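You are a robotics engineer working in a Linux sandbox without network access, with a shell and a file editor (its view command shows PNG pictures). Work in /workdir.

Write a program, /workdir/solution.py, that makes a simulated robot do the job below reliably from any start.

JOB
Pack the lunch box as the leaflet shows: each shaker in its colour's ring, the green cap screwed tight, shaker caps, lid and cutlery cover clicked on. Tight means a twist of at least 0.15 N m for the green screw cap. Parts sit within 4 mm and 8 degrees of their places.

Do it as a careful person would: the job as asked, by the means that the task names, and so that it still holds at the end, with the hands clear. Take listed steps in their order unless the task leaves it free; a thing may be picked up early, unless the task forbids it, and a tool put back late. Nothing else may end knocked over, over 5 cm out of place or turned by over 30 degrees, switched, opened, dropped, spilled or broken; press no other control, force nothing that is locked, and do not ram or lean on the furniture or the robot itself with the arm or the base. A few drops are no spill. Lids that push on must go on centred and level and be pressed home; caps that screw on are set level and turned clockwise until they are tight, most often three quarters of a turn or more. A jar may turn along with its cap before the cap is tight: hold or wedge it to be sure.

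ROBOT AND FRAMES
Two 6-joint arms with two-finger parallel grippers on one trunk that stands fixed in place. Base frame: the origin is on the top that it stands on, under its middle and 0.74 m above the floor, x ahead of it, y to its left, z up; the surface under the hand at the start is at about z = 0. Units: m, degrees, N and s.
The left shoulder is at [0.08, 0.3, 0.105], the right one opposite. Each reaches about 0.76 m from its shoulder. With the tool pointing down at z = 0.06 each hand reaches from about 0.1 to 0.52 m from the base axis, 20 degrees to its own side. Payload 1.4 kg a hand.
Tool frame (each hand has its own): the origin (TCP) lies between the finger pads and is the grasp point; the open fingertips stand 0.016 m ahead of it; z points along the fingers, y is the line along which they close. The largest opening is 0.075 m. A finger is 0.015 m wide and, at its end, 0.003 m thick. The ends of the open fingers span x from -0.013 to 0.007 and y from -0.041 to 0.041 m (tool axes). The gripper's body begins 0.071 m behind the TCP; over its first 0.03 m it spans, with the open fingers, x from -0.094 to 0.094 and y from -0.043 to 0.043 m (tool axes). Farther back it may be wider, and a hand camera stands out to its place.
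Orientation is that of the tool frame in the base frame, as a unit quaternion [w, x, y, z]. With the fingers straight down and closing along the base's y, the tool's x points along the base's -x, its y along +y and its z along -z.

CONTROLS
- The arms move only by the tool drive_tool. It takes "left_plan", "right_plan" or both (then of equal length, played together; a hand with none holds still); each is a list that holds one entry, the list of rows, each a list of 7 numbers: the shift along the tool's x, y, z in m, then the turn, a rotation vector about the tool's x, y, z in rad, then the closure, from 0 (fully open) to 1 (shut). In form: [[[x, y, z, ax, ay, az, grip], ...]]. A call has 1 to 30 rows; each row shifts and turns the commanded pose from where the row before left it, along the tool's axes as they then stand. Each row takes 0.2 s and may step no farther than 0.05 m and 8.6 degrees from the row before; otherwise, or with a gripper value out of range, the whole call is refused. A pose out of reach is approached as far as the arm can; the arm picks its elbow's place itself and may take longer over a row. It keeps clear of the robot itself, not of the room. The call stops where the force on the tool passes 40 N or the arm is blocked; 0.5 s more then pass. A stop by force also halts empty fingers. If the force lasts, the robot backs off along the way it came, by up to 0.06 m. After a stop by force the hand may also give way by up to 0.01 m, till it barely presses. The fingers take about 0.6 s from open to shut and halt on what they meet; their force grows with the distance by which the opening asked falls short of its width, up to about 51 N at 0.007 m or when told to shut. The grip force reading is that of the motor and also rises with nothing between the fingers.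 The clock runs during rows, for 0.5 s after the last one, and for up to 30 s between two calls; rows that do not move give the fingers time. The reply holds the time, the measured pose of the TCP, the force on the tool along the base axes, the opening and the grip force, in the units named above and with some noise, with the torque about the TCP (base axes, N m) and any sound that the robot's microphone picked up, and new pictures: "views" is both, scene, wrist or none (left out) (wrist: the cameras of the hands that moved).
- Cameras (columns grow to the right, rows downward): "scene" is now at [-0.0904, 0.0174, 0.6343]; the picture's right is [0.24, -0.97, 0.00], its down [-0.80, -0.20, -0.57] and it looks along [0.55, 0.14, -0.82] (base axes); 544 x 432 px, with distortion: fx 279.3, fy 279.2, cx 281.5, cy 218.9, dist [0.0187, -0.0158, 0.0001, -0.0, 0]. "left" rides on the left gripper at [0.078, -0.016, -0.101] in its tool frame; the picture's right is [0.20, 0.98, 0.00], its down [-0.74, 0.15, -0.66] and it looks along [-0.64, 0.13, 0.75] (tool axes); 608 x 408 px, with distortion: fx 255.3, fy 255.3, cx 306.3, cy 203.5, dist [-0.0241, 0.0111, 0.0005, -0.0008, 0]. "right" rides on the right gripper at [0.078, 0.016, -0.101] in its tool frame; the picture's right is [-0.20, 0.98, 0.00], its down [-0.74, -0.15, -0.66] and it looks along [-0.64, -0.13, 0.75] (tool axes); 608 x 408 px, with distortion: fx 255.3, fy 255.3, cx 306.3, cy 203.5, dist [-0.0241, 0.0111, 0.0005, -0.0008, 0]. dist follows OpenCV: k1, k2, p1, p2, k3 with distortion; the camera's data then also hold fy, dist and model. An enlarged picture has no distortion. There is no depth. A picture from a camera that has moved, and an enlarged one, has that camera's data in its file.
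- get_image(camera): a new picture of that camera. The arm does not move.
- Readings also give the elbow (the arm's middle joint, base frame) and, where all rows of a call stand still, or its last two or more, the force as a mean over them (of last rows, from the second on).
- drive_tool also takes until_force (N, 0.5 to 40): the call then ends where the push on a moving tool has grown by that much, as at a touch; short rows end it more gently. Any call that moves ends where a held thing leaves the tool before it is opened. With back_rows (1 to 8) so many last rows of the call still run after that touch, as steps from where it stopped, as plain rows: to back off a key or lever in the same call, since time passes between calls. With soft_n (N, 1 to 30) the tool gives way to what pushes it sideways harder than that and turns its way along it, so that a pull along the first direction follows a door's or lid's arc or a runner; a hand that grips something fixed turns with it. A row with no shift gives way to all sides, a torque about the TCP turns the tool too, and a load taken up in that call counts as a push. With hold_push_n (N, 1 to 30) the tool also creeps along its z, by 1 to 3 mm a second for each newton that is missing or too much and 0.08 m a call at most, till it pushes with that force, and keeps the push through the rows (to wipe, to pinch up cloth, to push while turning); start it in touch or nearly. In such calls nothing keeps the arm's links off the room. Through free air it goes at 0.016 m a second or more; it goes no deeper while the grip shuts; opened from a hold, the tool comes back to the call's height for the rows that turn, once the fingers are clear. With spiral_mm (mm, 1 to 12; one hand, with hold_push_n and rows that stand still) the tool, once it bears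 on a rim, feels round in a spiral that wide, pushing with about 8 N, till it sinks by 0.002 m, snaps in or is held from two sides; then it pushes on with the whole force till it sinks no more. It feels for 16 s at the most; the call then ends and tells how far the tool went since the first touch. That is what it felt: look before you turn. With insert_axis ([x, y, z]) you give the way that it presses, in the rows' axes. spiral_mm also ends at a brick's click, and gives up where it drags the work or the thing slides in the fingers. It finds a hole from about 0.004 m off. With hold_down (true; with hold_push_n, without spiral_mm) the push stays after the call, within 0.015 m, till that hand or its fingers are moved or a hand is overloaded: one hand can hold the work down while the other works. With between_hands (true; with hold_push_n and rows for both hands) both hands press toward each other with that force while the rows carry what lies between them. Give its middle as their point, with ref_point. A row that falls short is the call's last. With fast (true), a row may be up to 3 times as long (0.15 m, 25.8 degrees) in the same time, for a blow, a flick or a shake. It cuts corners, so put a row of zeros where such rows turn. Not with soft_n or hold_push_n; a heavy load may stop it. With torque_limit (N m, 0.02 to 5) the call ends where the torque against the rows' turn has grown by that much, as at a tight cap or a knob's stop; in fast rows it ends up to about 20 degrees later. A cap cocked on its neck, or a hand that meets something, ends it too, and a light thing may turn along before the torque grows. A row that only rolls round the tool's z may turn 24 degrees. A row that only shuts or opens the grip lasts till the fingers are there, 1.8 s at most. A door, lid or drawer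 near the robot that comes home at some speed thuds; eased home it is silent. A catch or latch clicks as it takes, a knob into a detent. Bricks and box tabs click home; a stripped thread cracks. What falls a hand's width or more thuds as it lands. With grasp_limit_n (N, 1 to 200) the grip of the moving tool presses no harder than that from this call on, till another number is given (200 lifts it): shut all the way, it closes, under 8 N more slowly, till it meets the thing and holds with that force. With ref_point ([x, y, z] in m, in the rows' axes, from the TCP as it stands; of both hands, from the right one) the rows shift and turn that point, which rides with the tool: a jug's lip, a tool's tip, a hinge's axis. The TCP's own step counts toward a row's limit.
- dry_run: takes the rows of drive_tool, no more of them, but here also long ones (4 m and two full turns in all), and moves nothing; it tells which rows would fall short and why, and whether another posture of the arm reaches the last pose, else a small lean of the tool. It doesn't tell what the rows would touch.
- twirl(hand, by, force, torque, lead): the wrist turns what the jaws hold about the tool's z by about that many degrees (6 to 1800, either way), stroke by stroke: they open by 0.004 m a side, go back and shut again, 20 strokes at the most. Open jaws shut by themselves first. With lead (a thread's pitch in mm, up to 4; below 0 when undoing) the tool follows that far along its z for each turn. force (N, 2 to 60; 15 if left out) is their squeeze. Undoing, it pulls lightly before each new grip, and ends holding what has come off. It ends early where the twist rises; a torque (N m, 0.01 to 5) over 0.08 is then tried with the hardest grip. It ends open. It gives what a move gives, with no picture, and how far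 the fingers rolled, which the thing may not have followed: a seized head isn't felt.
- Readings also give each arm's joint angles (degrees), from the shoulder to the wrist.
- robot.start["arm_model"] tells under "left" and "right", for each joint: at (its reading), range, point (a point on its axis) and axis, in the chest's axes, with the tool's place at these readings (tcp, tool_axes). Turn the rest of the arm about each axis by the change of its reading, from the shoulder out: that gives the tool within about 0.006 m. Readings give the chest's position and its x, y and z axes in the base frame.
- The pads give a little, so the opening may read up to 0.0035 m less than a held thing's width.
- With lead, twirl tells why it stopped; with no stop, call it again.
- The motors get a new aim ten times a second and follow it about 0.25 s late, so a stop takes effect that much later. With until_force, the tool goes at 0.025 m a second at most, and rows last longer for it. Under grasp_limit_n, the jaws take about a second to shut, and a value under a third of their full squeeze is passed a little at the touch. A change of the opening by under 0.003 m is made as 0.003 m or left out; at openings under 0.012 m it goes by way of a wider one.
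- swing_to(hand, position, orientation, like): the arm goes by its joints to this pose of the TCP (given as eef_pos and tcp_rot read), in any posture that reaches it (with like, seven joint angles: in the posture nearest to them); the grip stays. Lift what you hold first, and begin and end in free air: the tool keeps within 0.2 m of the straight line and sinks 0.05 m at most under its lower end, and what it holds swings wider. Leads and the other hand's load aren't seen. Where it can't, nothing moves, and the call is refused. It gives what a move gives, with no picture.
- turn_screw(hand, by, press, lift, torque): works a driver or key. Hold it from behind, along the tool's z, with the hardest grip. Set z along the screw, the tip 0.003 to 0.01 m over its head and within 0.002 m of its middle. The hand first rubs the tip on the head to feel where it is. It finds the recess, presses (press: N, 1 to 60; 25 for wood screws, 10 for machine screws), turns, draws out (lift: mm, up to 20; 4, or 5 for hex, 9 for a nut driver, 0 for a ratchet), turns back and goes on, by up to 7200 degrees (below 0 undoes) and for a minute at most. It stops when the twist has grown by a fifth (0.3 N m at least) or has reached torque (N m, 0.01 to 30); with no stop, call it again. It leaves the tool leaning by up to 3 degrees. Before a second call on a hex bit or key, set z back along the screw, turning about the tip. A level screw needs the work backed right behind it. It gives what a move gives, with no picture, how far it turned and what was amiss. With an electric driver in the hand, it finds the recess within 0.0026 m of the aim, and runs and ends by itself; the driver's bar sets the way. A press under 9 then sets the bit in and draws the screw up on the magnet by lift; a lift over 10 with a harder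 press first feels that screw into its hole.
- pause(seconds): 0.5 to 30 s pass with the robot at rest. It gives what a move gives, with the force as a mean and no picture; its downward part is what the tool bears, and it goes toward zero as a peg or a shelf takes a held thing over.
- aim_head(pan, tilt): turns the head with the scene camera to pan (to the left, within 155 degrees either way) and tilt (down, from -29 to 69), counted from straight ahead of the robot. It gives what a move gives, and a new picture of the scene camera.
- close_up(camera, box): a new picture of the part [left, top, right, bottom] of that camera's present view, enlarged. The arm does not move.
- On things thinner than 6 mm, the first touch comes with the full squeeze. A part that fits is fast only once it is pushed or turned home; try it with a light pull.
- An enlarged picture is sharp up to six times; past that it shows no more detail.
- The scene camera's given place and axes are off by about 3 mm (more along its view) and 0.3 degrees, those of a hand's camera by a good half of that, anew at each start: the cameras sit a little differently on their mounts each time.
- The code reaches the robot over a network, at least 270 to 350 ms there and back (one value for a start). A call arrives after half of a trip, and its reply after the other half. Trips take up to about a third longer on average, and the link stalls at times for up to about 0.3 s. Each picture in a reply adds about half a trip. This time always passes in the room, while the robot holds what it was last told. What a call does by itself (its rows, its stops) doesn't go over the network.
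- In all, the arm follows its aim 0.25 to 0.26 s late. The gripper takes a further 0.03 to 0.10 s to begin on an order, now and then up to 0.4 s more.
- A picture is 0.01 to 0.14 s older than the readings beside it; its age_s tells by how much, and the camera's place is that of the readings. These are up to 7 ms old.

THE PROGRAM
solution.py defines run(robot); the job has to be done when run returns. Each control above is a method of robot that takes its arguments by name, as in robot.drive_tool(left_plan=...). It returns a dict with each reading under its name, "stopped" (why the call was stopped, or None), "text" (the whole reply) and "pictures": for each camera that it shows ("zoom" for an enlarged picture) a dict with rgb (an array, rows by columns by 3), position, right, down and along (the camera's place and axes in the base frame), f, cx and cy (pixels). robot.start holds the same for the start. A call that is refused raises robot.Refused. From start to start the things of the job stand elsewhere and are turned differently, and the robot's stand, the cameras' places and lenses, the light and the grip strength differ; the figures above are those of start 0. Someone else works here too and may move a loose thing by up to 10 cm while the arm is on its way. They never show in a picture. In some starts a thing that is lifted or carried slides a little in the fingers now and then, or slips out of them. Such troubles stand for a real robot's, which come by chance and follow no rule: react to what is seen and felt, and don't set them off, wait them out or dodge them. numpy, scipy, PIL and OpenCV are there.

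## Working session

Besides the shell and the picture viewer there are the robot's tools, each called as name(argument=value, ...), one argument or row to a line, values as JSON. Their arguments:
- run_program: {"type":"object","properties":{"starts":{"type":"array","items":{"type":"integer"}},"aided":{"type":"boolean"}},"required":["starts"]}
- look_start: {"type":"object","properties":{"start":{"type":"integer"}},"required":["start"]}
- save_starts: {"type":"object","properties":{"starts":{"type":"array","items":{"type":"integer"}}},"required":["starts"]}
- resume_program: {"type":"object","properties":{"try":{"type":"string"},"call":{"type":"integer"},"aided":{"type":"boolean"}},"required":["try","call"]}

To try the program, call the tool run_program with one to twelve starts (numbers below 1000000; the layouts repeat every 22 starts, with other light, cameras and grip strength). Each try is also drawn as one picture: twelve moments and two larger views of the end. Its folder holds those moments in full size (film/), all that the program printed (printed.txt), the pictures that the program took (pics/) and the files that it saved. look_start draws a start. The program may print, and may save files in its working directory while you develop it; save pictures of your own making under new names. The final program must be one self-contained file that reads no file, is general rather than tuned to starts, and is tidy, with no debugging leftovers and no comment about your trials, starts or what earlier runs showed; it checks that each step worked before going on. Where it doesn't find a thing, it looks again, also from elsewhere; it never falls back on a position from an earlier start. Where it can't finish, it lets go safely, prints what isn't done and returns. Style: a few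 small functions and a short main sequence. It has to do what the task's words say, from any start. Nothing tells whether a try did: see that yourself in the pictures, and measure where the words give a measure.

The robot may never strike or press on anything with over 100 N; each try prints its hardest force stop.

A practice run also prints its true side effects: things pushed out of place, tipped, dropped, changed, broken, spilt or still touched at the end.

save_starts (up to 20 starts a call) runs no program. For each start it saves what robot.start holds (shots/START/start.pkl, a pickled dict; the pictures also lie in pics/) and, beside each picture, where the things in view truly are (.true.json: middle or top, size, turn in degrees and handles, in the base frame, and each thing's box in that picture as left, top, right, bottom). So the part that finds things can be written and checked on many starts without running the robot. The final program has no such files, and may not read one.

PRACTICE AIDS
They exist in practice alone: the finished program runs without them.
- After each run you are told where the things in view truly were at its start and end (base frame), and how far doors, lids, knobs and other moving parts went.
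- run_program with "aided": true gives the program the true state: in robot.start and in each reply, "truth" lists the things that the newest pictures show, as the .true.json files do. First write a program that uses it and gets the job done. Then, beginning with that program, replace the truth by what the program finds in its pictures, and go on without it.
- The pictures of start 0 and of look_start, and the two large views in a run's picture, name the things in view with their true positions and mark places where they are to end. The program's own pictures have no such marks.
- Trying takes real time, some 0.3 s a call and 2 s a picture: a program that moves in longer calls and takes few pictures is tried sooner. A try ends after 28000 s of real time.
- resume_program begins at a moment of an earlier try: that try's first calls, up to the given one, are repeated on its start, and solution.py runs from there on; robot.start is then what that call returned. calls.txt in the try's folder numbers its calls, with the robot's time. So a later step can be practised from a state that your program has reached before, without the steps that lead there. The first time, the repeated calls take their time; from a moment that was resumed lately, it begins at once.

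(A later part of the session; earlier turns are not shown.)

```bash
cd /workdir; cat src/i_route.py src/j_calibrate.py src/k_plan.py
```

```text
# ---------------------------------------------------------------- ways for the arms

TUCKED = np.array([-75, -15, 75, 75, 90, 0.0])
PARKED = np.array([-145, 50, 30, 80, 90, 0.0])


def held_by(scene, arm):
    return next((part for part in scene.parts.values() if part.carrier is arm), None)


def other_arm(scene, arm):
    return scene.arms[1 - scene.arms.index(arm)]


def slack(joints):
    """How far joint angles are from the ends of their ranges. A nearly straight elbow adds little reach."""
    return min(*joints - LOWEST, *HIGHEST - joints, max(joints[2] - LOWEST[2], 0) ** 2 / 45)


def leeway(scene, arm, joints, opening):
    """How much room a posture has: before the robot's guard, as reckoned and as met with, between the wrist's motor
    and the leaflet, and between the load and the upper arm."""
    gaps = [crowding(joints, opening)] + [2 * abs(joints - refused).max() - 16 for refused in arm.refused]
    (shoulder, _, wrist, _, tool), leaflet, held = links(arm.hand, joints), scene['leaflet'], held_by(scene, arm)
    if leaflet.known:
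        gaps.append(LEAFLET.solids[1].distance(carried(inv(leaflet.pose) @ pose(arm.errors[:3]) @ wrist, (55, 0, -70))) - 58)
    if held and held.kind is not BOX:
        gaps.append(LIMBS[0][0].distance(carried(inv(shoulder) @ tool @ held.offset, held.kind.hem)).min() - 8)
    return min(gaps)


def ease(scene, arm, tool, opening):
    """How far a pose of the tool is from all limits of the arm, in about degrees."""
    joints = arm.solve(tool)
    spare = slack(joints)
    return spare if spare < 0 else min(spare, leeway(scene, arm, joints, opening) / 2 + 1.5)


def room(scene, tools, points, margins, *but):
    """For each of some poses: how far points that ride with it keep from everything but the parts named."""
    tools = np.array(tools)
    placed = points @ tools[:, :3, :3].transpose(0, 2, 1) + tools[:, None, :3, 3]
    return clearance(placed, margins, scene.bodies(*but) + [(STAND, np.eye(4))])


def outfit(scene, arm):
    """Points all over a hand and its load, and how far to keep things from each."""
    points, margins = hand_points(arm.hand, arm.gape)
    held = held_by(scene, arm)
    load = carried(held.offset, held.kind.hem) if held else np.zeros((0, 3))
    return np.r_[points, load], np.r_[margins, np.zeros(len(load))]


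def pinch(scene, arm, path):
    """By how much the hand and its load lack room along a path of joint angles: in all, and at the worst."""
    postures = np.concatenate([np.linspace(start, end, int(abs(end - start).max() / 3) + 2) for start, end in zip(path, path[1:])])
    tools = np.array([arm.tool(joints) for joints in postures])
    gaps = room(scene, tools, *outfit(scene, arm), held_by(scene, arm))
    gaps = np.minimum(gaps, [leeway(scene, arm, joints, arm.gape) + 15 for joints in postures])
    gone = np.r_[0, norm(np.diff(tools[:, :3, 3], axis=0), axis=1).cumsum()]
    needed = np.minimum(np.minimum(gaps[0] + 0.1 * gone, gaps[-1] + 0.1 * (gone[-1] - gone)), 18) - 2
    lack = np.maximum(needed - gaps, 0)
    return lack @ lack, lack.max()


def posture_for(arm, tool):
    return np.clip(arm.solve(tool), LOWEST + 2, HIGHEST - 2)


def raised(arm, joints, height, radius):
    """A posture like this one, with the tool at least so high and at most so far out."""
    tool = arm.tool(joints)
    out = tool[:2, 3] - foot(arm.hand)[:2]
    return posture_for(arm, shift(*out * min(radius / norm(out) - 1, 0), max(height - tool[2, 3], 0)) @ tool)


def route(scene, arm, joints):
    """A clear path to a posture, without its end: up, over and down, and bent at random for as long as that helps."""
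    ends, tried, chance = (arm.goal, joints), [], np.random.default_rng(0)
    hang, far = outfit(scene, arm)[0][:, 2].max(), apart(*map(arm.tool, ends)) > 100
    for height, radius in product((0, 60, 85, 115, 160, 210)[int(far):], (np.inf, 330)):
        first, last = ([raised(arm, end, height + hang, out) for out in (np.inf, radius)] for end in ends)
        vias = [*first, (first[1] + last[1]) / 2, *last[::-1]]
        tried.append((pinch(scene, arm, [ends[0], *vias, ends[1]]), vias))
        if tried[-1][0][0] == 0:
            return vias
    lack, vias = min(tried, key=lambda item: item[0])
    for which in chance.integers(len(vias), size=300):
        if lack[1] > 2:
            tool = arm.tool(vias[which])
            tool = pose(tool[:3, 3] + chance.normal(0, 18, 3), (0, 0, chance.normal(0, 15))) @ shift(*-tool[:3, 3]) @ tool
            bent = [*vias[:which], posture_for(arm, tool), *vias[which + 1:]]
            lack, vias = min((lack, vias), (pinch(scene, arm, [ends[0], *bent, ends[1]]), bent), key=lambda item: item[0])
    if lack[1] > 12:
        raise Trouble(f'there is no clear way for the {arm.hand} arm')
    return vias


def stow(scene, arm, posture=TUCKED):
    """Takes an arm out of the way."""
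    if abs(arm.goal - posture).max() > 5:
        near, far = (np.r_[max(joints[0], -130), TUCKED[1:]] for joints in (arm.goal, posture))
        arm.follow([*route(scene, arm, near), near, far, posture])
        arm.aim = None


def travel(scene, arm, tool, within=np.inf, onward=SINK):
    """Takes an arm's tool to a pose in free air, from which it is to go on in some direction."""
    stow(scene, other_arm(scene, arm))
    if arm.goal[0] < PARKED[0] + 5:
        stow(scene, arm)
    joints = arm.solve(tool)
    if slack(joints) < -1:
        raise Trouble(f'the {arm.hand} arm cannot reach that far')
    arm.land(tool, within, route(scene, arm, joints) if abs(joints - arm.goal).max() > 3 else (), onward)
# ---------------------------------------------------------------- calibrating the arms

def in_sight(view, part, within=420):
    """Whether a view shows a part's middle from near by."""
    way = part.pose[:3, 3] + (0, 0, part.kind.height / 2) - view.eye
    hidden = cast(view.screens, view.eye, way[None] / norm(way))[0][0] < norm(way)
    return norm(way) < within and view.inside(view.pixels(view.eye + way), 15) and not hidden


def viewpoints(scene, arm, landmarks, count):
    """Some tool poses, as unlike as can be, that are well clear of everything and have many landmarks in sight."""
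    chance = np.random.default_rng(0)
    places = np.array([part.pose[:3, 3] for part in landmarks])
    worth = np.array([3 if part.kind.radius > 60 else 1 for part in landmarks])
    points, margins = hand_points(arm.hand, WIDEST)
    found = []
    for joints in chance.uniform((-80, -10, 25, 35, 65, -100), (110, 70, 135, 85, 115, 100), (3000, 6)):
        tool = arm.tool(joints)
        local = carried(inv(tool @ arm.mount), places)
        seen = (abs(local[:, :2]) < local[:, 2:] * (1.0, 0.65)).all(1) & (norm(local, axis=1) < 380)
        if 95 < tool[2, 3] < 170 and lean(tool @ DOWN) < 40 and scene.beyond(tool[:3, 3]) < 30 and seen.sum() > 1 and crowding(joints, WIDEST) > 25:
            found.append((seen @ worth, joints, tool))
    gaps = room(scene, [tool for _, _, tool in found], points, margins + 20)
    found = [item for item, gap in zip(found, gaps) if gap > 19]
    chosen = [max(found, key=lambda item: item[0])]
    while len(chosen) < count:
        chosen.append(max(found, key=lambda item: min(item[0], 5) * min(norm((item[1] - other[1]) / (2, 1, 1.5, 1.5, 1, 3)) for other in chosen)))
    return [tool for _, _, tool in sorted(chosen, key=lambda item: item[1][0])]


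def marks(view, part, at):
    """The points of a part that its fit pins down in a view, and their pixels: the middle, or the ends of a big one."""
    points = part.kind.solids[0].middle[None]
    if part.kind.radius > 60:
        points = Outline(view, part.kind.solids, at, most=100).points
        points = points[np.unique((points[:, :2] @ [[1, 1, -1, -1], [1, -1, 1, -1]]).argmax(0))] if len(points) else points
    return [(view, part, point, pixel) for point, pixel in zip(points, view.pixels(carried(at, points)))]


def damped(miss, tolerance):
    """A miss that counts for less and less beyond a tolerance."""
    return np.sign(miss) * tolerance * np.sqrt(np.log1p((miss / tolerance) ** 2))


def adjust(arm, sightings):
    """Finds the arm's errors and the landmarks' places that best explain the sightings. Gives the typical miss."""
    views, parts = (list(dict.fromkeys(item[k] for item in sightings)) for k in (0, 1))
    of_view, of_part = ([among.index(item[k]) for item in sightings] for k, among in enumerate((views, parts)))
    points = np.array([part.pose[:3, :3] @ point for _, part, point, _ in sightings])
    places = np.array([part.pose[:3, 3] for part in parts])
    slopes = np.array([(pixel - view.centre) / view.focal for view, _, _, pixel in sightings])
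    spread = np.r_[ERROR_SPREAD, np.ravel([(part.doubt, part.doubt, 3 if part.kind.soft else 0.2, 2) for part in parts])]
    sideways = np.r_[np.zeros(len(ERROR_SPREAD)), (1, 1, 0, 1) * len(parts)] > 0

    @lru_cache
    def cameras(errors):
        return inv([arm.camera(view.joints, np.array(errors)) for view in views])[of_view]

    def misses(scaled, tolerance):
        errors, moves = np.split(scaled * spread, [len(ERROR_SPREAD)])
        moves = moves.reshape(-1, 4)
        turned = Rotation.from_euler('z', moves[of_part, 3], degrees=True).apply(points)
        placed = np.c_[turned + (places + moves[:, :3])[of_part], np.ones(len(points))]
        local = np.einsum('nij,nj->ni', cameras(tuple(USUAL_ERRORS + errors)), placed)
        seen = damped((local[:, :2] / local[:, 2:3] - slopes).ravel() / 0.0025, tolerance)
        return np.r_[seen, np.where(sideways, damped(scaled, tolerance), scaled)]

    scaled = np.zeros(len(spread))
    for tolerance in (12, 2):
        scaled = least_squares(misses, scaled, args=(tolerance,), max_nfev=20).x
    errors, moves = np.split(scaled * spread, [len(ERROR_SPREAD)])
    arm.errors = USUAL_ERRORS + errors
    for view in views:
        arm.place(view)
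    return {part: shift(*move[:3]) @ part.pose @ turn(z=move[3]) for part, move in zip(parts, moves.reshape(-1, 4))}, np.median(abs(misses(scaled, 12)[:2 * len(points)]))


def find_fingers(arm, views):
    """Finds where the camera sits on the hand, from the open fingertips in its pictures."""
    views = [copy(view) for view in views]
    for view in views:
        view.pose, view.screens = arm.stated_mount, []
    fit = Fit(views, FINGERTIPS, np.eye(4), (2, 2, 2.5, 0, 0, 0), 5, most=300)
    note(arm.hand, 'fingers', round(fit.score, 2), twist(fit.pose)[:3].round(1))
    arm.mount = inv(fit.pose) @ arm.stated_mount


def calibrate(scene, arm):
    """Looks at the things from many sides, and finds the errors of the arm that make all the pictures agree."""
    landmarks = [part for part in scene.parts.values() if part.known and part.kind.holds and 'divider' not in part.name]
    views = []
    for tool in viewpoints(scene, arm, landmarks, 12):
        with suppress(Trouble):
            travel(scene, arm, tool)
            views.append(arm.look())
    find_fingers(arm, views[::2])
    pairs = [(view, part) for view in map(arm.place, views) for part in landmarks if in_sight(view, part)]
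    found = [(view, part, pick_out(scene, part, [view], 0, part.pose[:2, 3], 45)) for view, part in pairs]
    poses, miss = adjust(arm, [mark for view, part, at in found if at is not None for mark in marks(view, part, at)])
    for span in (6, 2.5):
        sightings = []
        for view, part in pairs:
            loose = (span, span, span, 1, 1, 1) if part.kind.radius > 60 else (span, span, 1, 0, 0, 2)
            fit = Fit([view], part.kind.solids, poses.get(part, part.pose), loose, span, scene.bodies(part), most=250)
            if fit.score > 0.55:
                sightings += marks(view, part, fit.pose)
        poses, miss = adjust(arm, sightings)
        note(arm.hand, len(sightings), round(miss, 2), arm.errors.round(2))
    for part, at in poses.items():
        part.put(at)
        if len({view for view, seen, _, _ in sightings if seen is part}) > 2:
            part.doubt = 1.5
    orient(scene, views)
# ---------------------------------------------------------------- choosing how to hold things

# `grasp` is the tool's pose in the thing's frame. It leans by `tilt` along the jaws and by `sway` across them.
Hold = namedtuple('Hold', 'arm grasp width gape tilt sway')
STROKE = 30


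def holds(scene, part, tilts=(0, 12, -12, 24, -24, 35, -35, 45, -45, -55), sways=None):
    """The ways to hold a part, each with its cost. A ball takes any lean, anything else is set askew by a sway."""
    (low, high), ball = part.kind.pads, part.kind is TOMATO
    for tilt, sway in product(tilts, sways or ((0, 13, -13) if ball else (0,))):
        axes = turn(y=-tilt) @ DOWN
        x, _, z = carried(axes, PAD).T
        middle = x[z - z.min() < high - low].mean()
        if part.fallen:  # The fingertips have to stay above the table.
            middle = max(middle, x.max() + 2 - part.kind.radius) if tilt > 0 else min(middle, x.min() - 2 + part.kind.radius)
        pad = pose((0, 0, (low + high) / 2), (sway, 0, 0)) @ shift(-middle, 0, (low - high) / 2 - z.min())
        for (angle, along, across, width), arm in product(part.kind.holds, scene.arms):
            cost = (tilt / 15) ** 2 + (sway / (15 if ball else 7)) ** 2 + 5 * part.failures.count((arm.hand, tilt))
            gape = width + 5 + (0 if ball else abs(sway) / 2)
            yield cost, Hold(arm, turn(z=angle) @ shift(along, across) @ pad @ axes, width, gape, tilt, sway)


def headroom(scene, part, at):
    """How far a part has to rise from a pose to be clear over all that is near."""
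    near = [other for other in scene.parts.values() if other is not part and other.known and other.kind is not LEAFLET
            and apart(other.pose, at) < other.kind.radius + part.kind.radius + 20]
    return max([other.pose[2, 3] + other.kind.height + 10 - at[2, 3] for other in near] + [part.kind.height - part.kind.pads[0] + 18, 30])


def way_in(kind):
    """The poses, from its target, that a part goes through. A divider dips its near end in and pushes the box along by
    it, which leaves room for the far end."""
    half = kind.points[:, 0].max()
    return [shift(-half - out, 0, up) @ turn(y=-np.degrees(dip / half)) @ shift(half)
            for out, up, dip in ((-6, 43.4, 12), (3.5, 29, 12), (8, 28, 1), (3, 6, 0)) if kind.thin]


def strain(part, hold, joints):
    """The cost of pressing a part on in a posture. The robot stops where the command leads the tool by about 140 mm,
    or where the command meets its guard."""
    hand, aim = hold.arm.hand, joints + hold.arm.lead(joints, 30)
    give = norm((tool_at(hand, aim) - tool_at(hand, joints))[:3, 3])
    return np.clip(give - 100, 0, 50) ** 2 / 60 + np.clip(5 - crowding(aim, hold.width), 0, 30) + (not part.kind.period) * (hold.tilt / 11) ** 2


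def stance(scene, part, at, hold):
    """Of the tool poses for a hold on a part at a pose, the best: its cost and the pose."""
    rise = headroom(scene, part, at)
    pressed = part.kind in (BLACK_CAP, WHITE_CAP, GREEN_CAP, LID, COVER) and at[2, 3] > 25
    extras = [turn(z=-STROKE), turn(z=STROKE)] if part.kind is GREEN_CAP and pressed else way_in(part.kind)[:2]
    options = []
    for spin in np.arange(0, 360, part.kind.period or 15):
        tool = at @ turn(z=spin) @ hold.grasp
        if ease(scene, hold.arm, tool, hold.gape) > 1:
            tools = [shift(z=up) @ tool for up in (0, 8, 20, rise)] + [at @ turn(z=spin) @ extra @ hold.grasp for extra in extras]
            spare = min(ease(scene, hold.arm, each, hold.gape) for each in (tool, *tools[3:]))
            if spare > 1:
                joints = hold.arm.solve(tool)
                options.append((max(2 - spare / 5, 0) ** 2 + (joints[5] / 150) ** 2 + (pressed and strain(part, hold, joints)), tools))
    if not options:
        return np.inf, None
    costs, tools = (np.array(column) for column in zip(*options))
    gaps = room(scene, np.concatenate(tools), *hand_points(hold.arm.hand, hold.gape), part).reshape(len(tools), -1).min(1)
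    costs += np.maximum(8 - gaps, 0) ** 2 / 6 + np.maximum(1.5 - gaps, 0) ** 2 * 5
    return costs.min(), tools[costs.argmin(), 0]


def rated(scene, part, at, options):
    """Pairs of cost and hold, with the cost of a stance at a pose added; the best first."""
    options = [(cost + stance(scene, part, at, hold)[0], hold) for cost, hold in options]
    return sorted((option for option in options if option[0] < 100), key=lambda option: option[0])


def free_spots(scene, part):
    """The poses on the table where a part would lie well clear of all others."""
    spots = np.array([pose((x, y, 0), (0, 0, angle)) for x in range(100, 520, 20) for y in range(-460, 720, 20)
                      for angle in np.arange(0, part.kind.period or 1, 30)])
    outline = part.kind.hem[:len(part.kind.hem) // 2]
    spots = spots[[scene.beyond(carried(spot, outline)).max() < 20 for spot in spots]]
    points = np.concatenate([outline * (share, share, 0) + (0, 0, 17) for share in (1, 0.65, 0.25)])
    gaps = [room(scene, batch, points, np.full(len(points), 16), part) for batch in np.array_split(spots, len(spots) // 100)]
    return spots[np.concatenate(gaps) > 0]


def stretch(arm, points, least, most):
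    """How far some points lie nearer to an arm or farther from it than is handy."""
    distance = norm(points[..., :2] - foot(arm.hand)[:2], axis=-1)
    return np.maximum(least - distance, 0) + np.maximum(distance - most, 0)


def turn_round(scene, part):
    """A hold from above on a fallen part, and a spot to lay it on with its top toward that arm, which can then stand it up."""
    spots = free_spots(scene, part)
    for _, hold in rated(scene, part, part.pose, holds(scene, part, (60, -70, 75, 90, -90, 105, -110, 125, -125)))[:3]:
        awkward = stretch(hold.arm, spots[:, :3, 3], 370, 430) + 0.1 * norm(spots[:, :2, 3] - part.pose[:2, 3], axis=1)
        for spot, veer in product(spots[np.argsort(awkward)[:40:4]], (0, 40, -40, 80, -80)):
            spot = spot @ turn(z=heading(foot(hold.arm.hand) - spot[:3, 3]) + veer) @ part.kind.toppled
            if stance(scene, part, spot, hold)[0] < 8 and rated(scene, part, spot, holds(scene, part, (45, -45))):
                return hold, spot
    raise Trouble(f'no hand can get at the {part.name}')


def plan(scene, part, target):
    """How to take a part to a target: the hold, and the spot where it first has to be put down for another, if any."""
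    takes, gives = (rated(scene, part, at, holds(scene, part)) for at in (part.steady, target))
    if not gives:
        raise Trouble(f'no hand can get at the place of the {part.name}')
    best = [(cost, hold, None) for cost, hold in rated(scene, part, target, takes)[:1]] or [(np.inf, None, None)]
    if part.fallen and (not takes or takes[0][0] > 40):
        return turn_round(scene, part)
    if not takes and not part.kind.thin and part.kind is not COVER:
        takes = rated(scene, part, part.steady, holds(scene, part, sways=(14, -14, 26, -26)))
    if not takes:
        return None, None
    if best[0][0] > takes[0][0] + gives[0][0] + 8 and not part.kind.thin:
        spots = free_spots(scene, part)
        awkward = sum(stretch(each[0][1].arm, spots[:, :3, 3], 250, 370) for each in (takes, gives))
        for spot in spots[np.argsort(awkward + 0.05 * norm(spots[:, :2, 3] - target[:2, 3], axis=1))[:60:4]]:
            first, second = (rated(scene, part, spot, each[:4]) for each in (takes, gives))
            if first and second:
                best.append((first[0][0] + second[0][0] + 8, first[0][1], spot))
    cost, hold, spot = min(best, key=lambda option: option[0])
    note('plan', part.name, round(cost, 1), hold and (hold.arm.hand, hold.tilt + hold.sway / 100), None if spot is None else twist(spot)[[0, 1, 5]].round(), round(takes[0][0], 1), round(gives[0][0], 1))
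    if hold is None:
        raise Trouble(f'there is no way to bring the {part.name} to its place')
    return hold, spot
```

```bash
cd /workdir; sed -n 1,290p src/l_moves.py
```

```text
# ---------------------------------------------------------------- keeping track of things

def refit(scene, part, view, loose, span, pivot=None):
    """Fits a part to a picture; the box together with its dividers."""
    riders = [other for other in scene.parts.values() if other.carrier is part and other.kind.thin]
    solids = part.kind.solids + [Solid('white', carried(rider.offset, rider.kind.solids[0].points)) for rider in riders]
    return Fit([view], solids, part.pose, loose, span, scene.bodies(part, *riders), pivot, 1500 if part.kind.radius > 70 else 500)


def freedom(part, sideways):
    """How far a part that lies by itself may be from where it is thought to be."""
    if part.fallen:
        return 4, sideways, sideways, 8, 2, 0
    height = 10 if part.adrift else 2.5 if part.kind.soft else 1.2
    tilt = 0 if part.kind is TOMATO else 4 if part.adrift or part.kind is FRITTATA else 0.3 if part.kind.period else 0
    return sideways, sideways, height, tilt, tilt, 3 if part.kind.period else 0


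def locate(scene, part, view):
    """Finds a part in a picture, where it was or else round about, and first what it rides on. Gives how far it was off."""
    expected, root, last = part.pose, part.root, part.root.pose
    fit = refit(scene, root, view, freedom(root, 2 * root.doubt), max(2 + 2 * root.doubt, 10 if root.kind in (BOX, LID) else 6))
    if fit.score < 0.7:  # In an unusual posture the arm misjudges its height.
        wide = refit(scene, root, view, np.maximum(freedom(root, 7), (0, 0, 6, 0, 0, 0)), 12)
        note('  wide', root.name, round(fit.score, 2), round(wide.score, 2), twist(inv(root.pose) @ wide.pose).round(1))
        fit = wide if wide.score > fit.score + 0.12 else fit
    if fit.score < 0.65 and (at := pick_out(scene, root, [view], 0, root.pose[:2, 3], 140)) is not None:
        note('  search', root.name, round(fit.score, 2), fit.count, twist(inv(root.pose) @ at).round(1))
        root.put(at)
        fit = max(fit, refit(scene, root, view, freedom(root, 3), 4), key=lambda each: each.score)
    if fit.score < (0.48 if apart(fit.pose, last) < 8 else 0.62):
        note('  lost', root.name, round(fit.score, 2), fit.count)
        root.put(last)
        root.ghosts.append(last)
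        root.lose()
        raise Trouble(f'the {root.name} is not where it was')
    root.put(fit.pose)
    root.doubt = 1.5
    note('  locate', root.name, round(fit.score, 2), fit.count, twist(inv(expected) @ part.pose).round(1))
    if part is not root:
        part.put(refit(scene, part, view, (0.5, 0.5, 0.3, 0, 0, 0), 2).pose, part.carrier)
    return norm((part.pose - expected)[:3, 3])


def keep_up(scene, view):
    """Follows the loose things in a picture that someone has moved."""
    for part in scene.loose():
        if part.known and not part.kind.thin and in_sight(view, part, 300):
            fit = refit(scene, part, view, freedom(part, 2 * part.doubt), 2 + 2 * part.doubt)
            if fit.score < 0.35 and fit.count > 25 and (at := pick_out(scene, part, [view], 0, part.pose[:2, 3], 120)) is not None:
                note('  moved', part.name, round(fit.score, 2), twist(inv(part.pose) @ at).round(1))
                part.put(at)
                part.doubt = 3


def check_hold(scene, part):
    """Finds how a part lies in the fingers. Gives whether the picture bears that out."""
    arm, kind = part.carrier, part.kind
    view = arm.look(part.hem if kind.radius < 70 else None)
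    tilts = (1, 2, 1) if kind.height > 20 or kind.period else (0, 0, 0)
    loose = (2.5, 0.8, 0, 0, 0, 0) if kind is TOMATO else (2.5, 0.8, 2.5, *tilts)
    fit = refit(scene, part, view, loose, 5, arm.pose)
    if fit.score < 0.7:
        wide = refit(scene, part, view, np.multiply(loose, (3, 1, 3, 1, 4, 1)), 12, arm.pose)
        fit = wide if wide.score > max(fit.score + 0.2, 0.65) else fit
    if not kind.period and not kind.soft and norm(fit.pose[:3, 3] - view.eye) < norm(part.pose[:3, 3] - view.eye) - 1:
        fit = refit(scene, part, view, (2.5, 0.8, 0.3, *tilts), 5, arm.pose @ turn(y=-38))  # Nothing slides toward the camera.
    scene.robot.keep(view, part, fit)
    note('  in hand', part.name, round(fit.score, 2), fit.count, twist(inv(arm.pose) @ fit.pose @ inv(part.offset)).round(1))
    if fit.score > 0.45:
        part.put(fit.pose, arm)
    return fit.score > 0.45 or kind is TOMATO


def sight_along(scene, part):
    """Finds a held divider by its top edge and near end. Gives whether its line is as it was, as it isn't after a slide."""
    arm, before = part.carrier, part.pose
    corner = np.array([part.kind.points[:, 0].min(), 0, part.kind.height])
    view = arm.look(carried(before, corner + [(x, 0, z) for x in (-12, 45) for z in (0, -36)]))
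    for loose, span in (((0, 1, 0, 0.3, 0, 0.5), 4), ((6, 0, 0, 0, 0, 0), 12), ((1, 0.5, 0, 0.3, 0, 0.5), 3)):
        fit = refit(scene, part, view, loose, span, before @ shift(*part.hold.grasp[:3, 3]))
        part.put(fit.pose, arm)
    along, aside, _ = carried(inv(before) @ fit.pose, corner) - corner
    scene.robot.keep(view, part, fit, before)
    note('  along', part.name, round(fit.score, 2), fit.count, round(along, 2), round(aside, 2), twist(inv(before) @ fit.pose).round(1))
    return fit.score > 0.6 and abs(aside) < 0.5


def blur(scene, arm, part, tool):
    """How loosely a picture taken with the tool at this pose would pin a part down."""
    view, held = copy(arm.frame), held_by(scene, arm)
    view.pose = tool @ arm.mount
    view.screens = hand_bodies(tool, arm.opening) + ([(held.kind.solids, tool @ held.offset)] if held else [])
    outline = Outline(view, part.kind.solids[:1], part.pose, most=150)
    if outline.coloured.sum() < 15:
        return np.inf
    slope = outline.misses(part.pose)[1][outline.coloured]
    doubt = np.diag(inv(slope.T @ slope * min(20 / len(slope), 0.5) + np.diag([0.1, 0.1, 1, 5, 5, 1])))
    return np.sqrt(doubt[0] + doubt[1] + doubt[5] * np.radians(part.kind.radius) ** 2 * bool(part.kind.period))


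def look_at(scene, arm, part, above, onward=SINK):
    """A picture of a part from a pose over it, or from the best pose near by if that one shows it badly."""
    best, middle = (blur(scene, arm, part, above) if ease(scene, arm, above, arm.gape) > 0 else np.inf, above), level(above)
    note('  blur', part.name, round(best[0], 2))
    if best[0] > (1 if part.kind.thin else 1.7):
        attitudes = [inv(middle) @ above] + [turn(x=180)] * (not held_by(scene, arm))
        tools = [middle @ turn(z=spin) @ shift(*aside) @ attitude for attitude in attitudes for spin in (0, 40, -40, 80, -80)
                 for aside in product((0, -50, 60, 150), (0, 70, -70, 150, -150), (15, 70))]
        gaps = room(scene, tools, *outfit(scene, arm), held_by(scene, arm))
        options = [(blur(scene, arm, part, tool) + norm(twist(inv(above) @ tool)) / 500, tool)
                   for tool, gap in zip(tools, gaps) if gap > 10 and ease(scene, arm, tool, arm.gape) > 3]
        best = min([best, *options], key=lambda option: option[0])
        note('  side view', round(best[0], 2), twist(inv(middle) @ best[1] @ inv(above) @ middle).round())
    travel(scene, arm, best[1], onward=onward)
    view = arm.look()
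    keep_up(scene, view)
    return view


def seek(scene, parts):
    """Finds those of some parts that are missing: from the head, with the arms in two postures, then from the hands.
    A find that isn't clear counts only when there is no better one."""
    def missing():
        return [part for part in parts if not part.known]

    views = survey(scene, missing(), [PARKED, TUCKED], 0.15) if missing() else []
    for arm in scene.arms:
        for tool in viewpoints(scene, arm, [part for part in scene.parts.values() if part.known], 10) if missing() else ():
            if missing():
                with suppress(Trouble):
                    travel(scene, arm, tool)
                views.append(arm.look())
                find(scene, parts, views[-1:], 0.15, views[-1].eye[:2], 400)
    find(scene, parts, views, -0.1)
    if missing():
        raise Trouble('not found: ' + ', '.join(part.name for part in missing()))


# ---------------------------------------------------------------- picking up and putting down

def poise(scene, part, at, hold):
    """The tool's pose for a hold on a part at a pose, and the pose clear above that."""
    cost, tool = stance(scene, part, at, hold)
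    if cost > 130:
        raise Trouble(f'the {hold.arm.hand} hand cannot get there with the {part.name}')
    return tool, shift(z=headroom(scene, part, at)) @ tool


def widest(scene, part, hold, tool):
    """The opening that leaves the fingers most play between a part and what is round it."""
    def play(opening):
        gap = room(scene, [tool, shift(z=12) @ tool], *hand_points(hold.arm.hand, opening), part).min()
        return min(gap + 2.5, (opening - hold.width) / 2) + 0.03 * opening

    return max(np.minimum(hold.gape + np.arange(0, 13, 2), WIDEST), key=play)


def approach(scene, part, hold):
    """Brings the open hand over a part, following it if it has been moved. Gives the tool's pose for the grip."""
    arm, off = hold.arm, np.inf
    for _ in range(6):
        tool, above = poise(scene, part, part.steady, hold)
        if off > 15:
            arm.closure = 1 - min(hold.gape + 25, WIDEST) / WIDEST
            off = locate(scene, part, look_at(scene, arm, part, above))
            continue
        arm.closure = 1 - widest(scene, part, hold, tool) / WIDEST
        travel(scene, arm, above, 1.5)
        if part.kind.thin or blur(scene, arm, part, arm.pose) > 3:
            return tool
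        before = part.steady
        off = locate(scene, part, arm.look(part.hem if part.kind.radius < 70 else None))
        if off < 3:
            return part.steady @ inv(before) @ tool
    raise Trouble(f'the {part.name} does not keep its place')


def has(hold):
    """Whether the fingers feel something that fits a hold."""
    return hold.arm.clench > 0.7 and hold.arm.opening > max(hold.width - 4.5, 1.2)


def attach(scene, part, hold, tool):
    """Counts a part as held, by fingers that were to close at the pose `tool`."""
    miss = inv(hold.arm.pose) @ tool
    part.carrier, part.offset, part.hold, part.adrift = hold.arm, shift(miss[0, 3], 0, miss[2, 3]) @ inv(hold.grasp), hold, False
    if part.kind.thin:
        sight_along(scene, part)


def clasp(part, hold):
    """Shuts the fingers on a part. On a soft one they go only just past its width, and farther if they feel too little."""
    if not part.kind.soft:
        return hold.arm.grip(0, part.kind.force)
    for depth in (0.7, 1.0, 1.3, 1.6):
        hold.arm.grip(hold.width - depth, part.kind.force)
        note('  clasp', depth, round(hold.arm.opening, 1), hold.arm.clench)
        if hold.arm.clench > 1.7:
            return
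        hold.arm.grip(hold.gape, part.kind.force)


def take(scene, part, hold):
    """Takes hold of a part where it lies."""
    arm = hold.arm
    part.failures.append((arm.hand, hold.tilt))
    tool = approach(scene, part, hold)
    down = arm.settle(tool, part.kind.soft) < 4.5
    if down:
        clasp(part, hold)
    note('  grasp', part.name, twist(inv(tool) @ arm.pose).round(1), 'opening', round(arm.opening, 1), hold.width, arm.clench)
    if not down or not has(hold) or arm.opening > hold.width + (4 if part.kind is FRITTATA else 2.5) + abs(hold.sway) / 2:
        arm.relax()
        arm.grip(max(hold.gape + 4, arm.opening))
        arm.slide(shift(z=headroom(scene, part, part.pose)) @ tool)
        raise Trouble(f'the fingers missed the {part.name}')
    part.failures.pop()
    part.origin = part.pose if part.fallen else level(part.pose)
    attach(scene, part, hold, tool)


def fetch(scene, part, hold):
    """Picks a part up and lifts it clear."""
    take(scene, part, hold)
    hold.arm.slide(shift(z=headroom(scene, part, part.pose)) @ hold.arm.tool(hold.arm.goal))
    if not has(hold):
        raise Trouble(f'the {part.name} has slipped out')


def let_go(scene, part, carrier=None):
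    """Opens the fingers a little and draws them up."""
    arm = part.carrier
    arm.relax()
    part.put(part.pose, carrier)
    arm.grip(part.hold.gape, part.kind.force)
    arm.slide(shift(z=headroom(scene, part, part.pose)) @ arm.tool(arm.goal))


def set_down(scene, part, spot):
    """Puts a held part down."""
    arm = part.carrier
    tool, above = poise(scene, part, spot, part.hold)
    travel(scene, arm, above, 0.8 if part.kind.thin else np.inf)
    if not part.hold.sway and not part.kind.thin:
        check_hold(scene, part)
    tool = tool @ inv(part.hold.grasp) @ inv(part.offset)
    arm.settle(tool, part.kind.soft)
    let_go(scene, part)
    part.put(spot if part.fallen else level(part.pose, spot[2, 3]))
    part.doubt = 3


def regrip(scene, part):
    """Stands a divider that has slid in the fingers on the table, which sets it level, and takes it anew."""
    arm, hold = part.carrier, part.hold
    spots = sorted(free_spots(scene, part), key=lambda spot: stretch(arm, spot[:3, 3], 250, 370) + 0.1 * apart(spot, part.pose))
    if not spots:
        raise Trouble(f'there is no room to take the {part.name} anew')
    tool, above = poise(scene, part, min(spots[:40], key=lambda spot: stance(scene, part, spot, hold)[0]), hold)
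    note('  regrip', twist(tool @ inv(hold.grasp)).round())
    arm.slide(shift(z=35) @ arm.tool(arm.goal))
    travel(scene, arm, shift(z=85) @ tool)
    arm.slide(shift(z=-3) @ tool, 4)
    arm.relax()
    arm.grip(13)
    arm.settle(tool)
    arm.grip(0, part.kind.force)
    if not has(hold):
        raise Trouble(f'the {part.name} has fallen over')
    attach(scene, part, hold, tool)
    arm.slide(above)


def free_hands(scene, but=None):
    """After trouble: puts back what a hand still holds, and gives up as lost what it doesn't hold any more."""
    for arm in scene.arms:
        if part := held_by(scene, arm):
            arm.relax()
            if not has(part.hold):
                part.lose(0)
                arm.grip(WIDEST)
            elif part is not but:
                set_down(scene, part, part.origin)


def draw_near(scene, part):
    """Draws a part that no hand can take toward the nearer arm, with the shut fingertips pressing on a corner of its top."""
    arm = min(scene.arms, key=lambda each: norm(part.pose[:3, 3] - foot(each.hand)))
    top, options = part.kind.solids[0].points.max(0), []
```

```bash
cd /workdir; sed -n 290,560p src/l_moves.py; cat src/m_job.py
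```

```text
    top, options = part.kind.solids[0].points.max(0), []
    for corner in carried(part.pose, [np.maximum(top - (14, 12, 0), 0) * (i, j, 1) for i in (-1, 1) for j in (-1, 1)]):
        outward = heading(corner - foot(arm.hand))
        for tilt, roll, veer, far in product((25, 35, 45, 52, 58), (0, 90, -90), (0, 20, -20, 40, -40), (110, 75, 45)):
            tool = pose(corner, (0, 0, outward)) @ turn(y=-tilt) @ DOWN @ pose((0, 0, -16), (0, 0, roll))
            pull = turn(z=outward + veer) @ shift(x=-far) @ turn(z=-outward - veer)
            tools = [shift(z=35) @ tool, shift(z=-4) @ tool, pull @ tool]
            if min(ease(scene, arm, each, 0) for each in tools) > 2:
                gap = min(room(scene, tools, *hand_points(arm.hand, 0), part).min(),
                          room(scene, [pull @ part.pose @ shift(z=3)], part.kind.hem * (1, 1, 0), np.full(len(part.kind.hem), 2), part)[0])
                options.append((tilt / 10 + abs(veer) / 20 - far / 15 + 2 * max(8 - gap, 0), tools[0], pull))
    if not options or part.kind.thin:
        raise Trouble(f'no hand can get at the {part.name}')
    _, above, pull = min(options, key=lambda option: option[0])
    before = level(part.pose)
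    note('draw', _, arm.solve(above).round(), above[:3, 3].round(), pull[:2, 3].round())
    if locate(scene, part, look_at(scene, arm, part, above)) < 15:
        above = level(part.pose) @ inv(before) @ above
        arm.grip(0, 50)
        travel(scene, arm, above, 3)
        arm.slide(shift(z=-35) @ above, 4)
        arm.press(6)
        arm.slide(pull @ arm.tool(arm.goal), 6)
        arm.relax()
        arm.slide(shift(z=40) @ arm.tool(arm.goal))
        part.put(pull @ part.pose)
        part.failures.clear()
        locate(scene, part, look_at(scene, arm, part, arm.tool(arm.goal)))


def shove_plan(scene, cost):
    """A hold on the box and a pose to slide it to by that hold, where it costs clearly less than now; or None."""
    box = scene['box']
    inside = [part for part in scene.parts.values() if part.root is box]
    start, takes = level(box.pose, 0), rated(scene, box, level(box.pose, 0), holds(scene, box))
    moves = np.array(list(product(range(-108, 109, 12), range(-108, 109, 12), range(-100, 101, 10))))
    moves = moves[norm(moves[:, :2], axis=1) < 115]
    costs = cost(np.array([start @ pose((x, y, 0), (0, 0, angle)) for x, y, angle in moves])) + 0.1 * norm(moves, axis=1)
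    rim = np.concatenate([np.c_[BOX.solids[0].rim(80)[0], np.full(80, z)] for z in (5, 16)])
    least = min(room(scene, [start], rim, np.zeros(len(rim)), *inside)[0], 8) - 1
    for x, y, angle in moves[np.argsort(costs)[:(costs < 0.7 * cost(start[None])[0]).sum()]]:
        way = np.array([start @ pose((share * x, share * y, 0), (0, 0, share * angle)) for share in np.linspace(1, 0, 9)])
        if all(room(scene, part, rim, np.zeros(len(rim)), *inside).min() > gap for part, gap in ((way[:1], 12), (way, least))):
            for _, hold in takes[:8]:
                tools = way @ hold.grasp
                if min(ease(scene, hold.arm, tool, hold.gape) for tool in [shift(z=35) @ tools[0], *tools]) > 2 and \
                        room(scene, tools, *hand_points(hold.arm.hand, hold.gape), *inside).min() > 5:
                    return hold, way[0]


def make_room(scene, places):
    """Slides the box by its wall, if places in it lie too near an arm's foot or too far from both."""
    box = scene['box']

    def awkward(poses):
        points = places @ poses[:, :3, :3].transpose(0, 2, 1) + poses[:, None, :3, 3]
        return np.min([stretch(arm, points, 190, 400) for arm in scene.arms], 0).max(1)

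    if awkward(box.pose[None])[0] > 28 and (found := shove_plan(scene, awkward)):
        (hold, end), start = found, box.pose
        note('room', twist(inv(start) @ end).round(), awkward(np.array([start, end])).round(), hold.arm.hand, hold.tilt)
        take(scene, box, hold)
        try:
            if apart(box.pose, start) < 10:
                way = twist(inv(level(box.pose)) @ level(end, box.pose[2, 3] + 0.5))
                hold.arm.follow([hold.arm.solve(level(box.pose) @ pose(share * way[:3], share * way[3:]) @ inv(box.offset))
                                 for share in np.linspace(0, 1, 40)[1:]])
        finally:
            let_go(scene, box)
        box.put(level(box.pose, 0))
        box.doubt = 3


# ---------------------------------------------------------------- fitting parts

def slant(part, target):
    """The direction in which a part goes in at first."""
    return target[:3, :3] @ (-6.6 * part.kind.thin, 0, -10)


def aim_at(scene, part, step):
    """Carries a part over its place and measures both. Gives the part's target, turned as suits the hand."""
    arm, base = part.carrier, scene[step.base]
    for _ in range(4):
        tool, above = poise(scene, part, base.pose @ step.offset, part.hold)
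        offset = inv(base.pose) @ tool @ inv(part.hold.grasp)
        view = look_at(scene, arm, base.root, above, slant(part, base.pose @ offset))
        if not has(part.hold) or not part.kind.thin and not check_hold(scene, part):
            raise Trouble(f'the {part.name} has slipped in the fingers')
        before = base.pose
        off = locate(scene, base, view)
        if part.kind in (LID, COVER) and off < 5:
            base.put(before)
        if off < 15:
            if not part.kind.thin or sight_along(scene, part):
                return base.pose @ offset
            regrip(scene, part)
    raise Trouble(f'the {part.name} cannot be lined up with the {base.name}')


def proud(part, target):
    """How high a held part stands above its target."""
    return part.pose[2, 3] - target[2, 3]


def rest(scene, part, target):
    """Whether a part is down, or the fingertips are if they stand out beneath it."""
    return proud(part, target) + min(carried(inv(part.offset), PAD)[:, 2].min(), 0) < 4.5


def seat(scene, part, target):
    """Presses a part into its slots or its ring. On the ring's rim it feels for the way in."""
    arm = part.carrier
    if proud(part, target) > 4 and not part.kind.thin:
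        arm.feel()
        note('  felt', twist(inv(target) @ part.pose).round(1))
        check_hold(scene, part)
    for force in (6, 12):
        if proud(part, target) > 1:
            arm.press(force)
    return proud(part, target) < 4 and lean(part.pose) < 8


def push_home(part, target):
    """Presses a part harder and harder, unless it stands on a rim. Gives whether it has snapped."""
    arm = part.carrier
    with suppress(Trouble):
        for force in (8, 14, 20, 26, 31, 36, 42):
            if arm.snapped or not -12 < proud(part, target) < (12 if force == 8 else 4.5):
                break
            arm.press(force)
            note('  press', force, twist(inv(target) @ part.pose).round(1), arm.load)
    return arm.snapped


def click(scene, part, target):
    """Presses a part on till it snaps. If it doesn't, the hand feels for the way in and presses again."""
    if not push_home(part, target):
        part.carrier.relax()
        if proud(part, target) < 12:
            part.carrier.feel()
            note('  felt', twist(inv(target) @ part.pose).round(1))
    return push_home(part, target)


def stroke(part, target, grasp, force):
    """Turns a held cap once under a push, and takes a new grip for the next turn. Gives the torque that it took."""
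    arm, torque = part.carrier, 0
    with suppress(Trouble):
        arm.press(force)
        arm.slide(target @ turn(z=-STROKE) @ grasp, 4)
        torque = arm.torque
        note('  turn', force, arm.torque, round(twist(arm.pose @ inv(arm.tool(arm.goal)))[5], 2), twist(inv(target) @ part.pose).round(1), arm.robot.last[arm.hand + '_contact_force'])
    return torque


def screw(scene, part, target):
    """Screws a cap on in short strokes, pressing so that its pot stays put, till the wrist feels that it is tight."""
    arm, torques = part.carrier, [0, 0]
    arm.press(5)
    if proud(part, target) > 8:
        return False
    grasp = shift(z=1.5) @ inv(level(part.pose)) @ arm.pose
    for count in range(18):
        torques.append(stroke(part, target, grasp, 26 if torques[-1] > 0.12 or count > 11 else 14))
        if min(torques[-2:]) > 0.13 and torques[-1] > 0.28 or min(torques[-4:]) > 0.16:
            return True
        arm.relax()
        arm.grip(part.hold.width + 7)
        arm.slide(target @ turn(z=STROKE) @ grasp, 8)
        arm.grip(0, part.kind.force)
    return False


def lower(part, tools):
    """Takes the tool that holds a part through some poses and toward the last. Gives whether it wasn't held up on the way."""
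    arm = part.carrier
    for tool in tools[:-1]:
        arm.slide(tool, 3)
        note('    at', twist(inv(tool) @ arm.pose).round(1))
        if arm.pose[2, 3] > tool[2, 3] + 9:
            return False
    arm.settle(tools[-1], part.kind.soft)
    return True


def astray(scene, step):
    """How far a picture shows a part that is down but still held to lie beside its place, if nothing guides it there."""
    part, base = scene[step.part], scene[step.base]
    if part.kind in (FRITTATA, ICE_PACK):
        view = part.carrier.look()
        box = refit(scene, base, view, freedom(base, 2), 9)
        place = box.pose @ step.offset
        fit = Fit([view], part.kind.solids, shift(z=0.3 - proud(part, place)) @ part.pose, (2, 2, 0.6, 1.5, 1.5, 2), 6, scene.bodies(part))
        note('  astray', round(box.score, 2), round(fit.score, 2), twist(inv(place) @ fit.pose)[:3].round(1), twist(inv(base.pose) @ box.pose).round(1))
        if min(box.score, fit.score) > 0.6:
            return (fit.pose - place)[:2, 3]
    return np.zeros(2)


def insert(scene, part, step):
    """Lowers a held part into its place and makes it fast. Tries again where it catches on a rim or lands beside it."""
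    arm, trim = part.carrier, np.zeros(2)
    for attempt, nudge in enumerate((0, 0, 1.4, -1.4)):
        target = shift(*trim) @ aim_at(scene, part, step) @ shift(y=nudge * part.kind.thin)
        tools = [target @ offset @ inv(part.offset) for offset in (*way_in(part.kind), shift())]
        above = shift(z=max(target[2, 3] + headroom(scene, part, target) - (tools[0] @ part.offset)[2, 3], 0)) @ tools[0]
        travel(scene, arm, above, 0.8, slant(part, target))
        arm.snapped = False
        if lower(part, tools) and step.finish(scene, part, target):
            note('  down', twist(inv(target) @ part.pose).round(1), twist(inv(scene[step.base].pose @ step.offset) @ part.pose)[:3].round(1))
            off = astray(scene, step)
            if norm(off) < (2.1, 2.6, np.inf, np.inf)[attempt]:
                return
            trim = 0.8 * (trim + (part.pose - target)[:2, 3] - off)
        note('  caught', twist(inv(target) @ part.pose).round(1))
        arm.relax()
        arm.slide(above)
        scene[step.base].root.doubt = 4
        if part.kind.thin:
            regrip(scene, part)
    part.failures.append((arm.hand, part.hold.tilt))
    raise Trouble(f'the {part.name} does not go into its place')


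def measure(scene, step, views):
    """Where the clearest of some pictures shows a part that has been put in, and whether that is off its place."""
    part, base = scene[step.part], scene[step.base]
    tilt = 0 if part.kind is TOMATO else 2
    at, score = part.pose, None
    for view in views:
        guess = at if score and score > 0.6 else part.pose
        fit = Fit([view], part.kind.solids, guess, (2.5, 2.5, 1, tilt, tilt, 4 if part.kind.period else 0), 8, scene.bodies(part))
        if fit.count >= 25 and (score is None or fit.score > score - 0.05):
            at, score = fit.pose, fit.score
    off = twist(inv(part.like(base.pose @ step.offset)) @ at)
    note('  verify', part.name, score and round(score, 2), fit.count, off.round(1), twist(inv(base.pose @ step.offset) @ at)[:2].round(1))
    return at, score is not None and (score < 0.35 or norm(off[:3]) > 3.3 or norm(off[3:]) > 6.5)


def verify(scene, step):
    """Looks at a part with the hand that put it in, and counts it as loose again if it isn't in its place."""
    part, base = scene[step.part], scene[step.base]
    view = look_at(scene, part.hold.arm, part, base.pose @ part.lookout)
    locate(scene, base, view)
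    at, amiss = measure(scene, step, [view])
    if amiss:
        at, amiss = measure(scene, step, [view, part.hold.arm.look(part.hem)])
    if amiss:
        scene.done.discard(part.name)
        part.put(at)
        part.adrift, part.doubt = abs(proud(part, base.pose @ step.offset)) > 2.5 or lean(at) > 3, 4
        raise Trouble(f'the {part.name} does not sit right')
    if step.finish is rest:
        part.put(level(at), base)
# ---------------------------------------------------------------- the job

# What goes where, in the leaflet's order: the part, its base, its pose on the base, and how it is made fast.
Step = namedtuple('Step', 'part base offset finish')
STEPS = [
    Step('long divider', 'box', shift(z=FLOOR), seat),
    Step('short divider', 'box', pose((0, 0, FLOOR), (0, 0, 90)), seat),
    Step('frittata 1', 'box', shift(-81.5, -ROW, FLOOR), rest),
    Step('frittata 2', 'box', shift(-30.5, -ROW, FLOOR), rest),
    Step('ice pack', 'box', shift(-55.75, ROW, FLOOR), rest),
    *(Step(f'tomato {k + 1}', 'box', shift(x, -ROW, FLOOR), rest) for k, x in enumerate(SEATS_X)),
    Step('pepper shaker', 'box', shift(PEPPER_X, ROW, FLOOR), seat),
    Step('salt shaker', 'box', shift(SALT_X, ROW, FLOOR), seat),
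    Step('pot', 'box', shift(POT_X, ROW, FLOOR), seat),
    Step('black cap', 'pepper shaker', shift(z=36), click),
    Step('white cap', 'salt shaker', shift(z=36), click),
    Step('green cap', 'pot', shift(z=34), screw),
    Step('lid', 'box', shift(z=34), click),
    Step('spoon', 'lid', shift(0, 13.3, 25), rest),
    Step('fork', 'lid', shift(0, -13.3, 25), rest),
    Step('cover', 'lid', shift(z=32.5), click),
]


def get_ready(scene):
    """Finds the things, and measures the arms' errors on them."""
    survey(scene, scene.parts.values(), [PARKED])
    scene.stake_out()
    scene['box'].period = 180
    for arm in scene.arms:
        calibrate(scene, arm)
    with suppress(Trouble):
        seek(scene, scene.loose())


def inspect(scene, base):
    """Looks from the head whether what lies loose in a base is still in its place, and closer where it seems not to be."""
    for arm in scene.arms:
        stow(scene, arm, PARKED)
    view, = head_view(scene, heading(base.pose[:, 3] - HEAD), lambda whole: [whole.crop(base.hem)])
    before, base.doubt = base.pose, 5
    moved = locate(scene, base, view) > 15
    doubtful = [step for step in STEPS if step.base == base.name and step.finish is rest and measure(scene, step, [view])[1]]
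    base.put(base.pose if moved else before)
    base.doubt = 7 if moved else 2
    for step in doubtful:
        verify(scene, step)


def bring(scene, step):
    """Gets a part into a hand that can take it to its place, by way of the table if it needs another hold."""
    part, base = scene[step.part], scene[step.base]
    for _ in range(5):
        hold, spot = plan(scene, part, base.pose @ step.offset)
        if hold is None or part.kind is COVER and part.failures and stretch(hold.arm, part.pose[:, 3], 0, 480):
            draw_near(scene, part)
            continue
        if part.kind in (LID, COVER) and spot is None:  # In the hand it will hide most of its base.
            locate(scene, base, look_at(scene, hold.arm, base, poise(scene, part, base.pose @ step.offset, hold)[1]))
        fetch(scene, part, hold)
        if spot is None:
            return
        set_down(scene, part, spot)
    raise Trouble(f'the {part.name} needs too many holds')


def pack(scene, step):
    """Takes one part to its place."""
    part, base = scene[step.part], scene[step.base]
    if part.carrier not in scene.arms:
        if part.kind in (LID, COVER):
            inspect(scene, base)
        elif base.kind is BOX:
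            make_room(scene, np.array([each.offset[:3, 3] for each in STEPS if each.base == 'box' and each.part not in scene.done]))
        bring(scene, step)
    insert(scene, part, step)
    let_go(scene, part, base)
    part.put(part.like(base.pose @ step.offset), base)
    scene.done.add(part.name)
    if part.kind is LID:
        part.put(base.pose @ step.offset)
        base.put(base.pose, part)
    elif step.finish in (rest, seat):
        part.lookout = inv(base.pose) @ part.hold.arm.tool(part.hold.arm.goal)
        verify(scene, step)


def work(scene):
    """Does the steps in their order, each again after trouble, till all are done or one has failed too often."""
    troubles = []
    while (step := next((step for step in STEPS if step.part not in scene.done), None)) and troubles.count(step.part) < 10:
        note('---', step.part, '#', scene.robot.n)
        for arm in scene.arms:
            arm.aim = None
        try:
            free_hands(scene, scene[step.part].kind.thin and scene[step.part])
            seek(scene, [scene[step.base].root, scene[step.part]])
            pack(scene, step)
            scene.robot.mark(scene, step)
        except (Trouble, ValueError, scene.robot.Refused) as trouble:
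            note(*[] if isinstance(trouble, Trouble) else [__import__('traceback').format_exc()])
            print('Trouble:', trouble)
            troubles.append(step.part)


def finish(scene):
    """Empties the hands, takes them clear, and tells what is left."""
    for _ in range(3):
        try:
            free_hands(scene)
            for arm in scene.arms:
                stow(scene, arm)
            break
        except (Trouble, ValueError, scene.robot.Refused) as trouble:
            print('Trouble:', trouble)
    left = [step.part for step in STEPS if step.part not in scene.done]
    print('Not done: ' + ', '.join(left) if left else 'The lunch box is packed.')


def run(robot):
    scene = Scene(robot)
    try:
        get_ready(scene)
        work(scene)
    except Exception as trouble:
        print('Trouble:', trouble)
    finish(scene)
```

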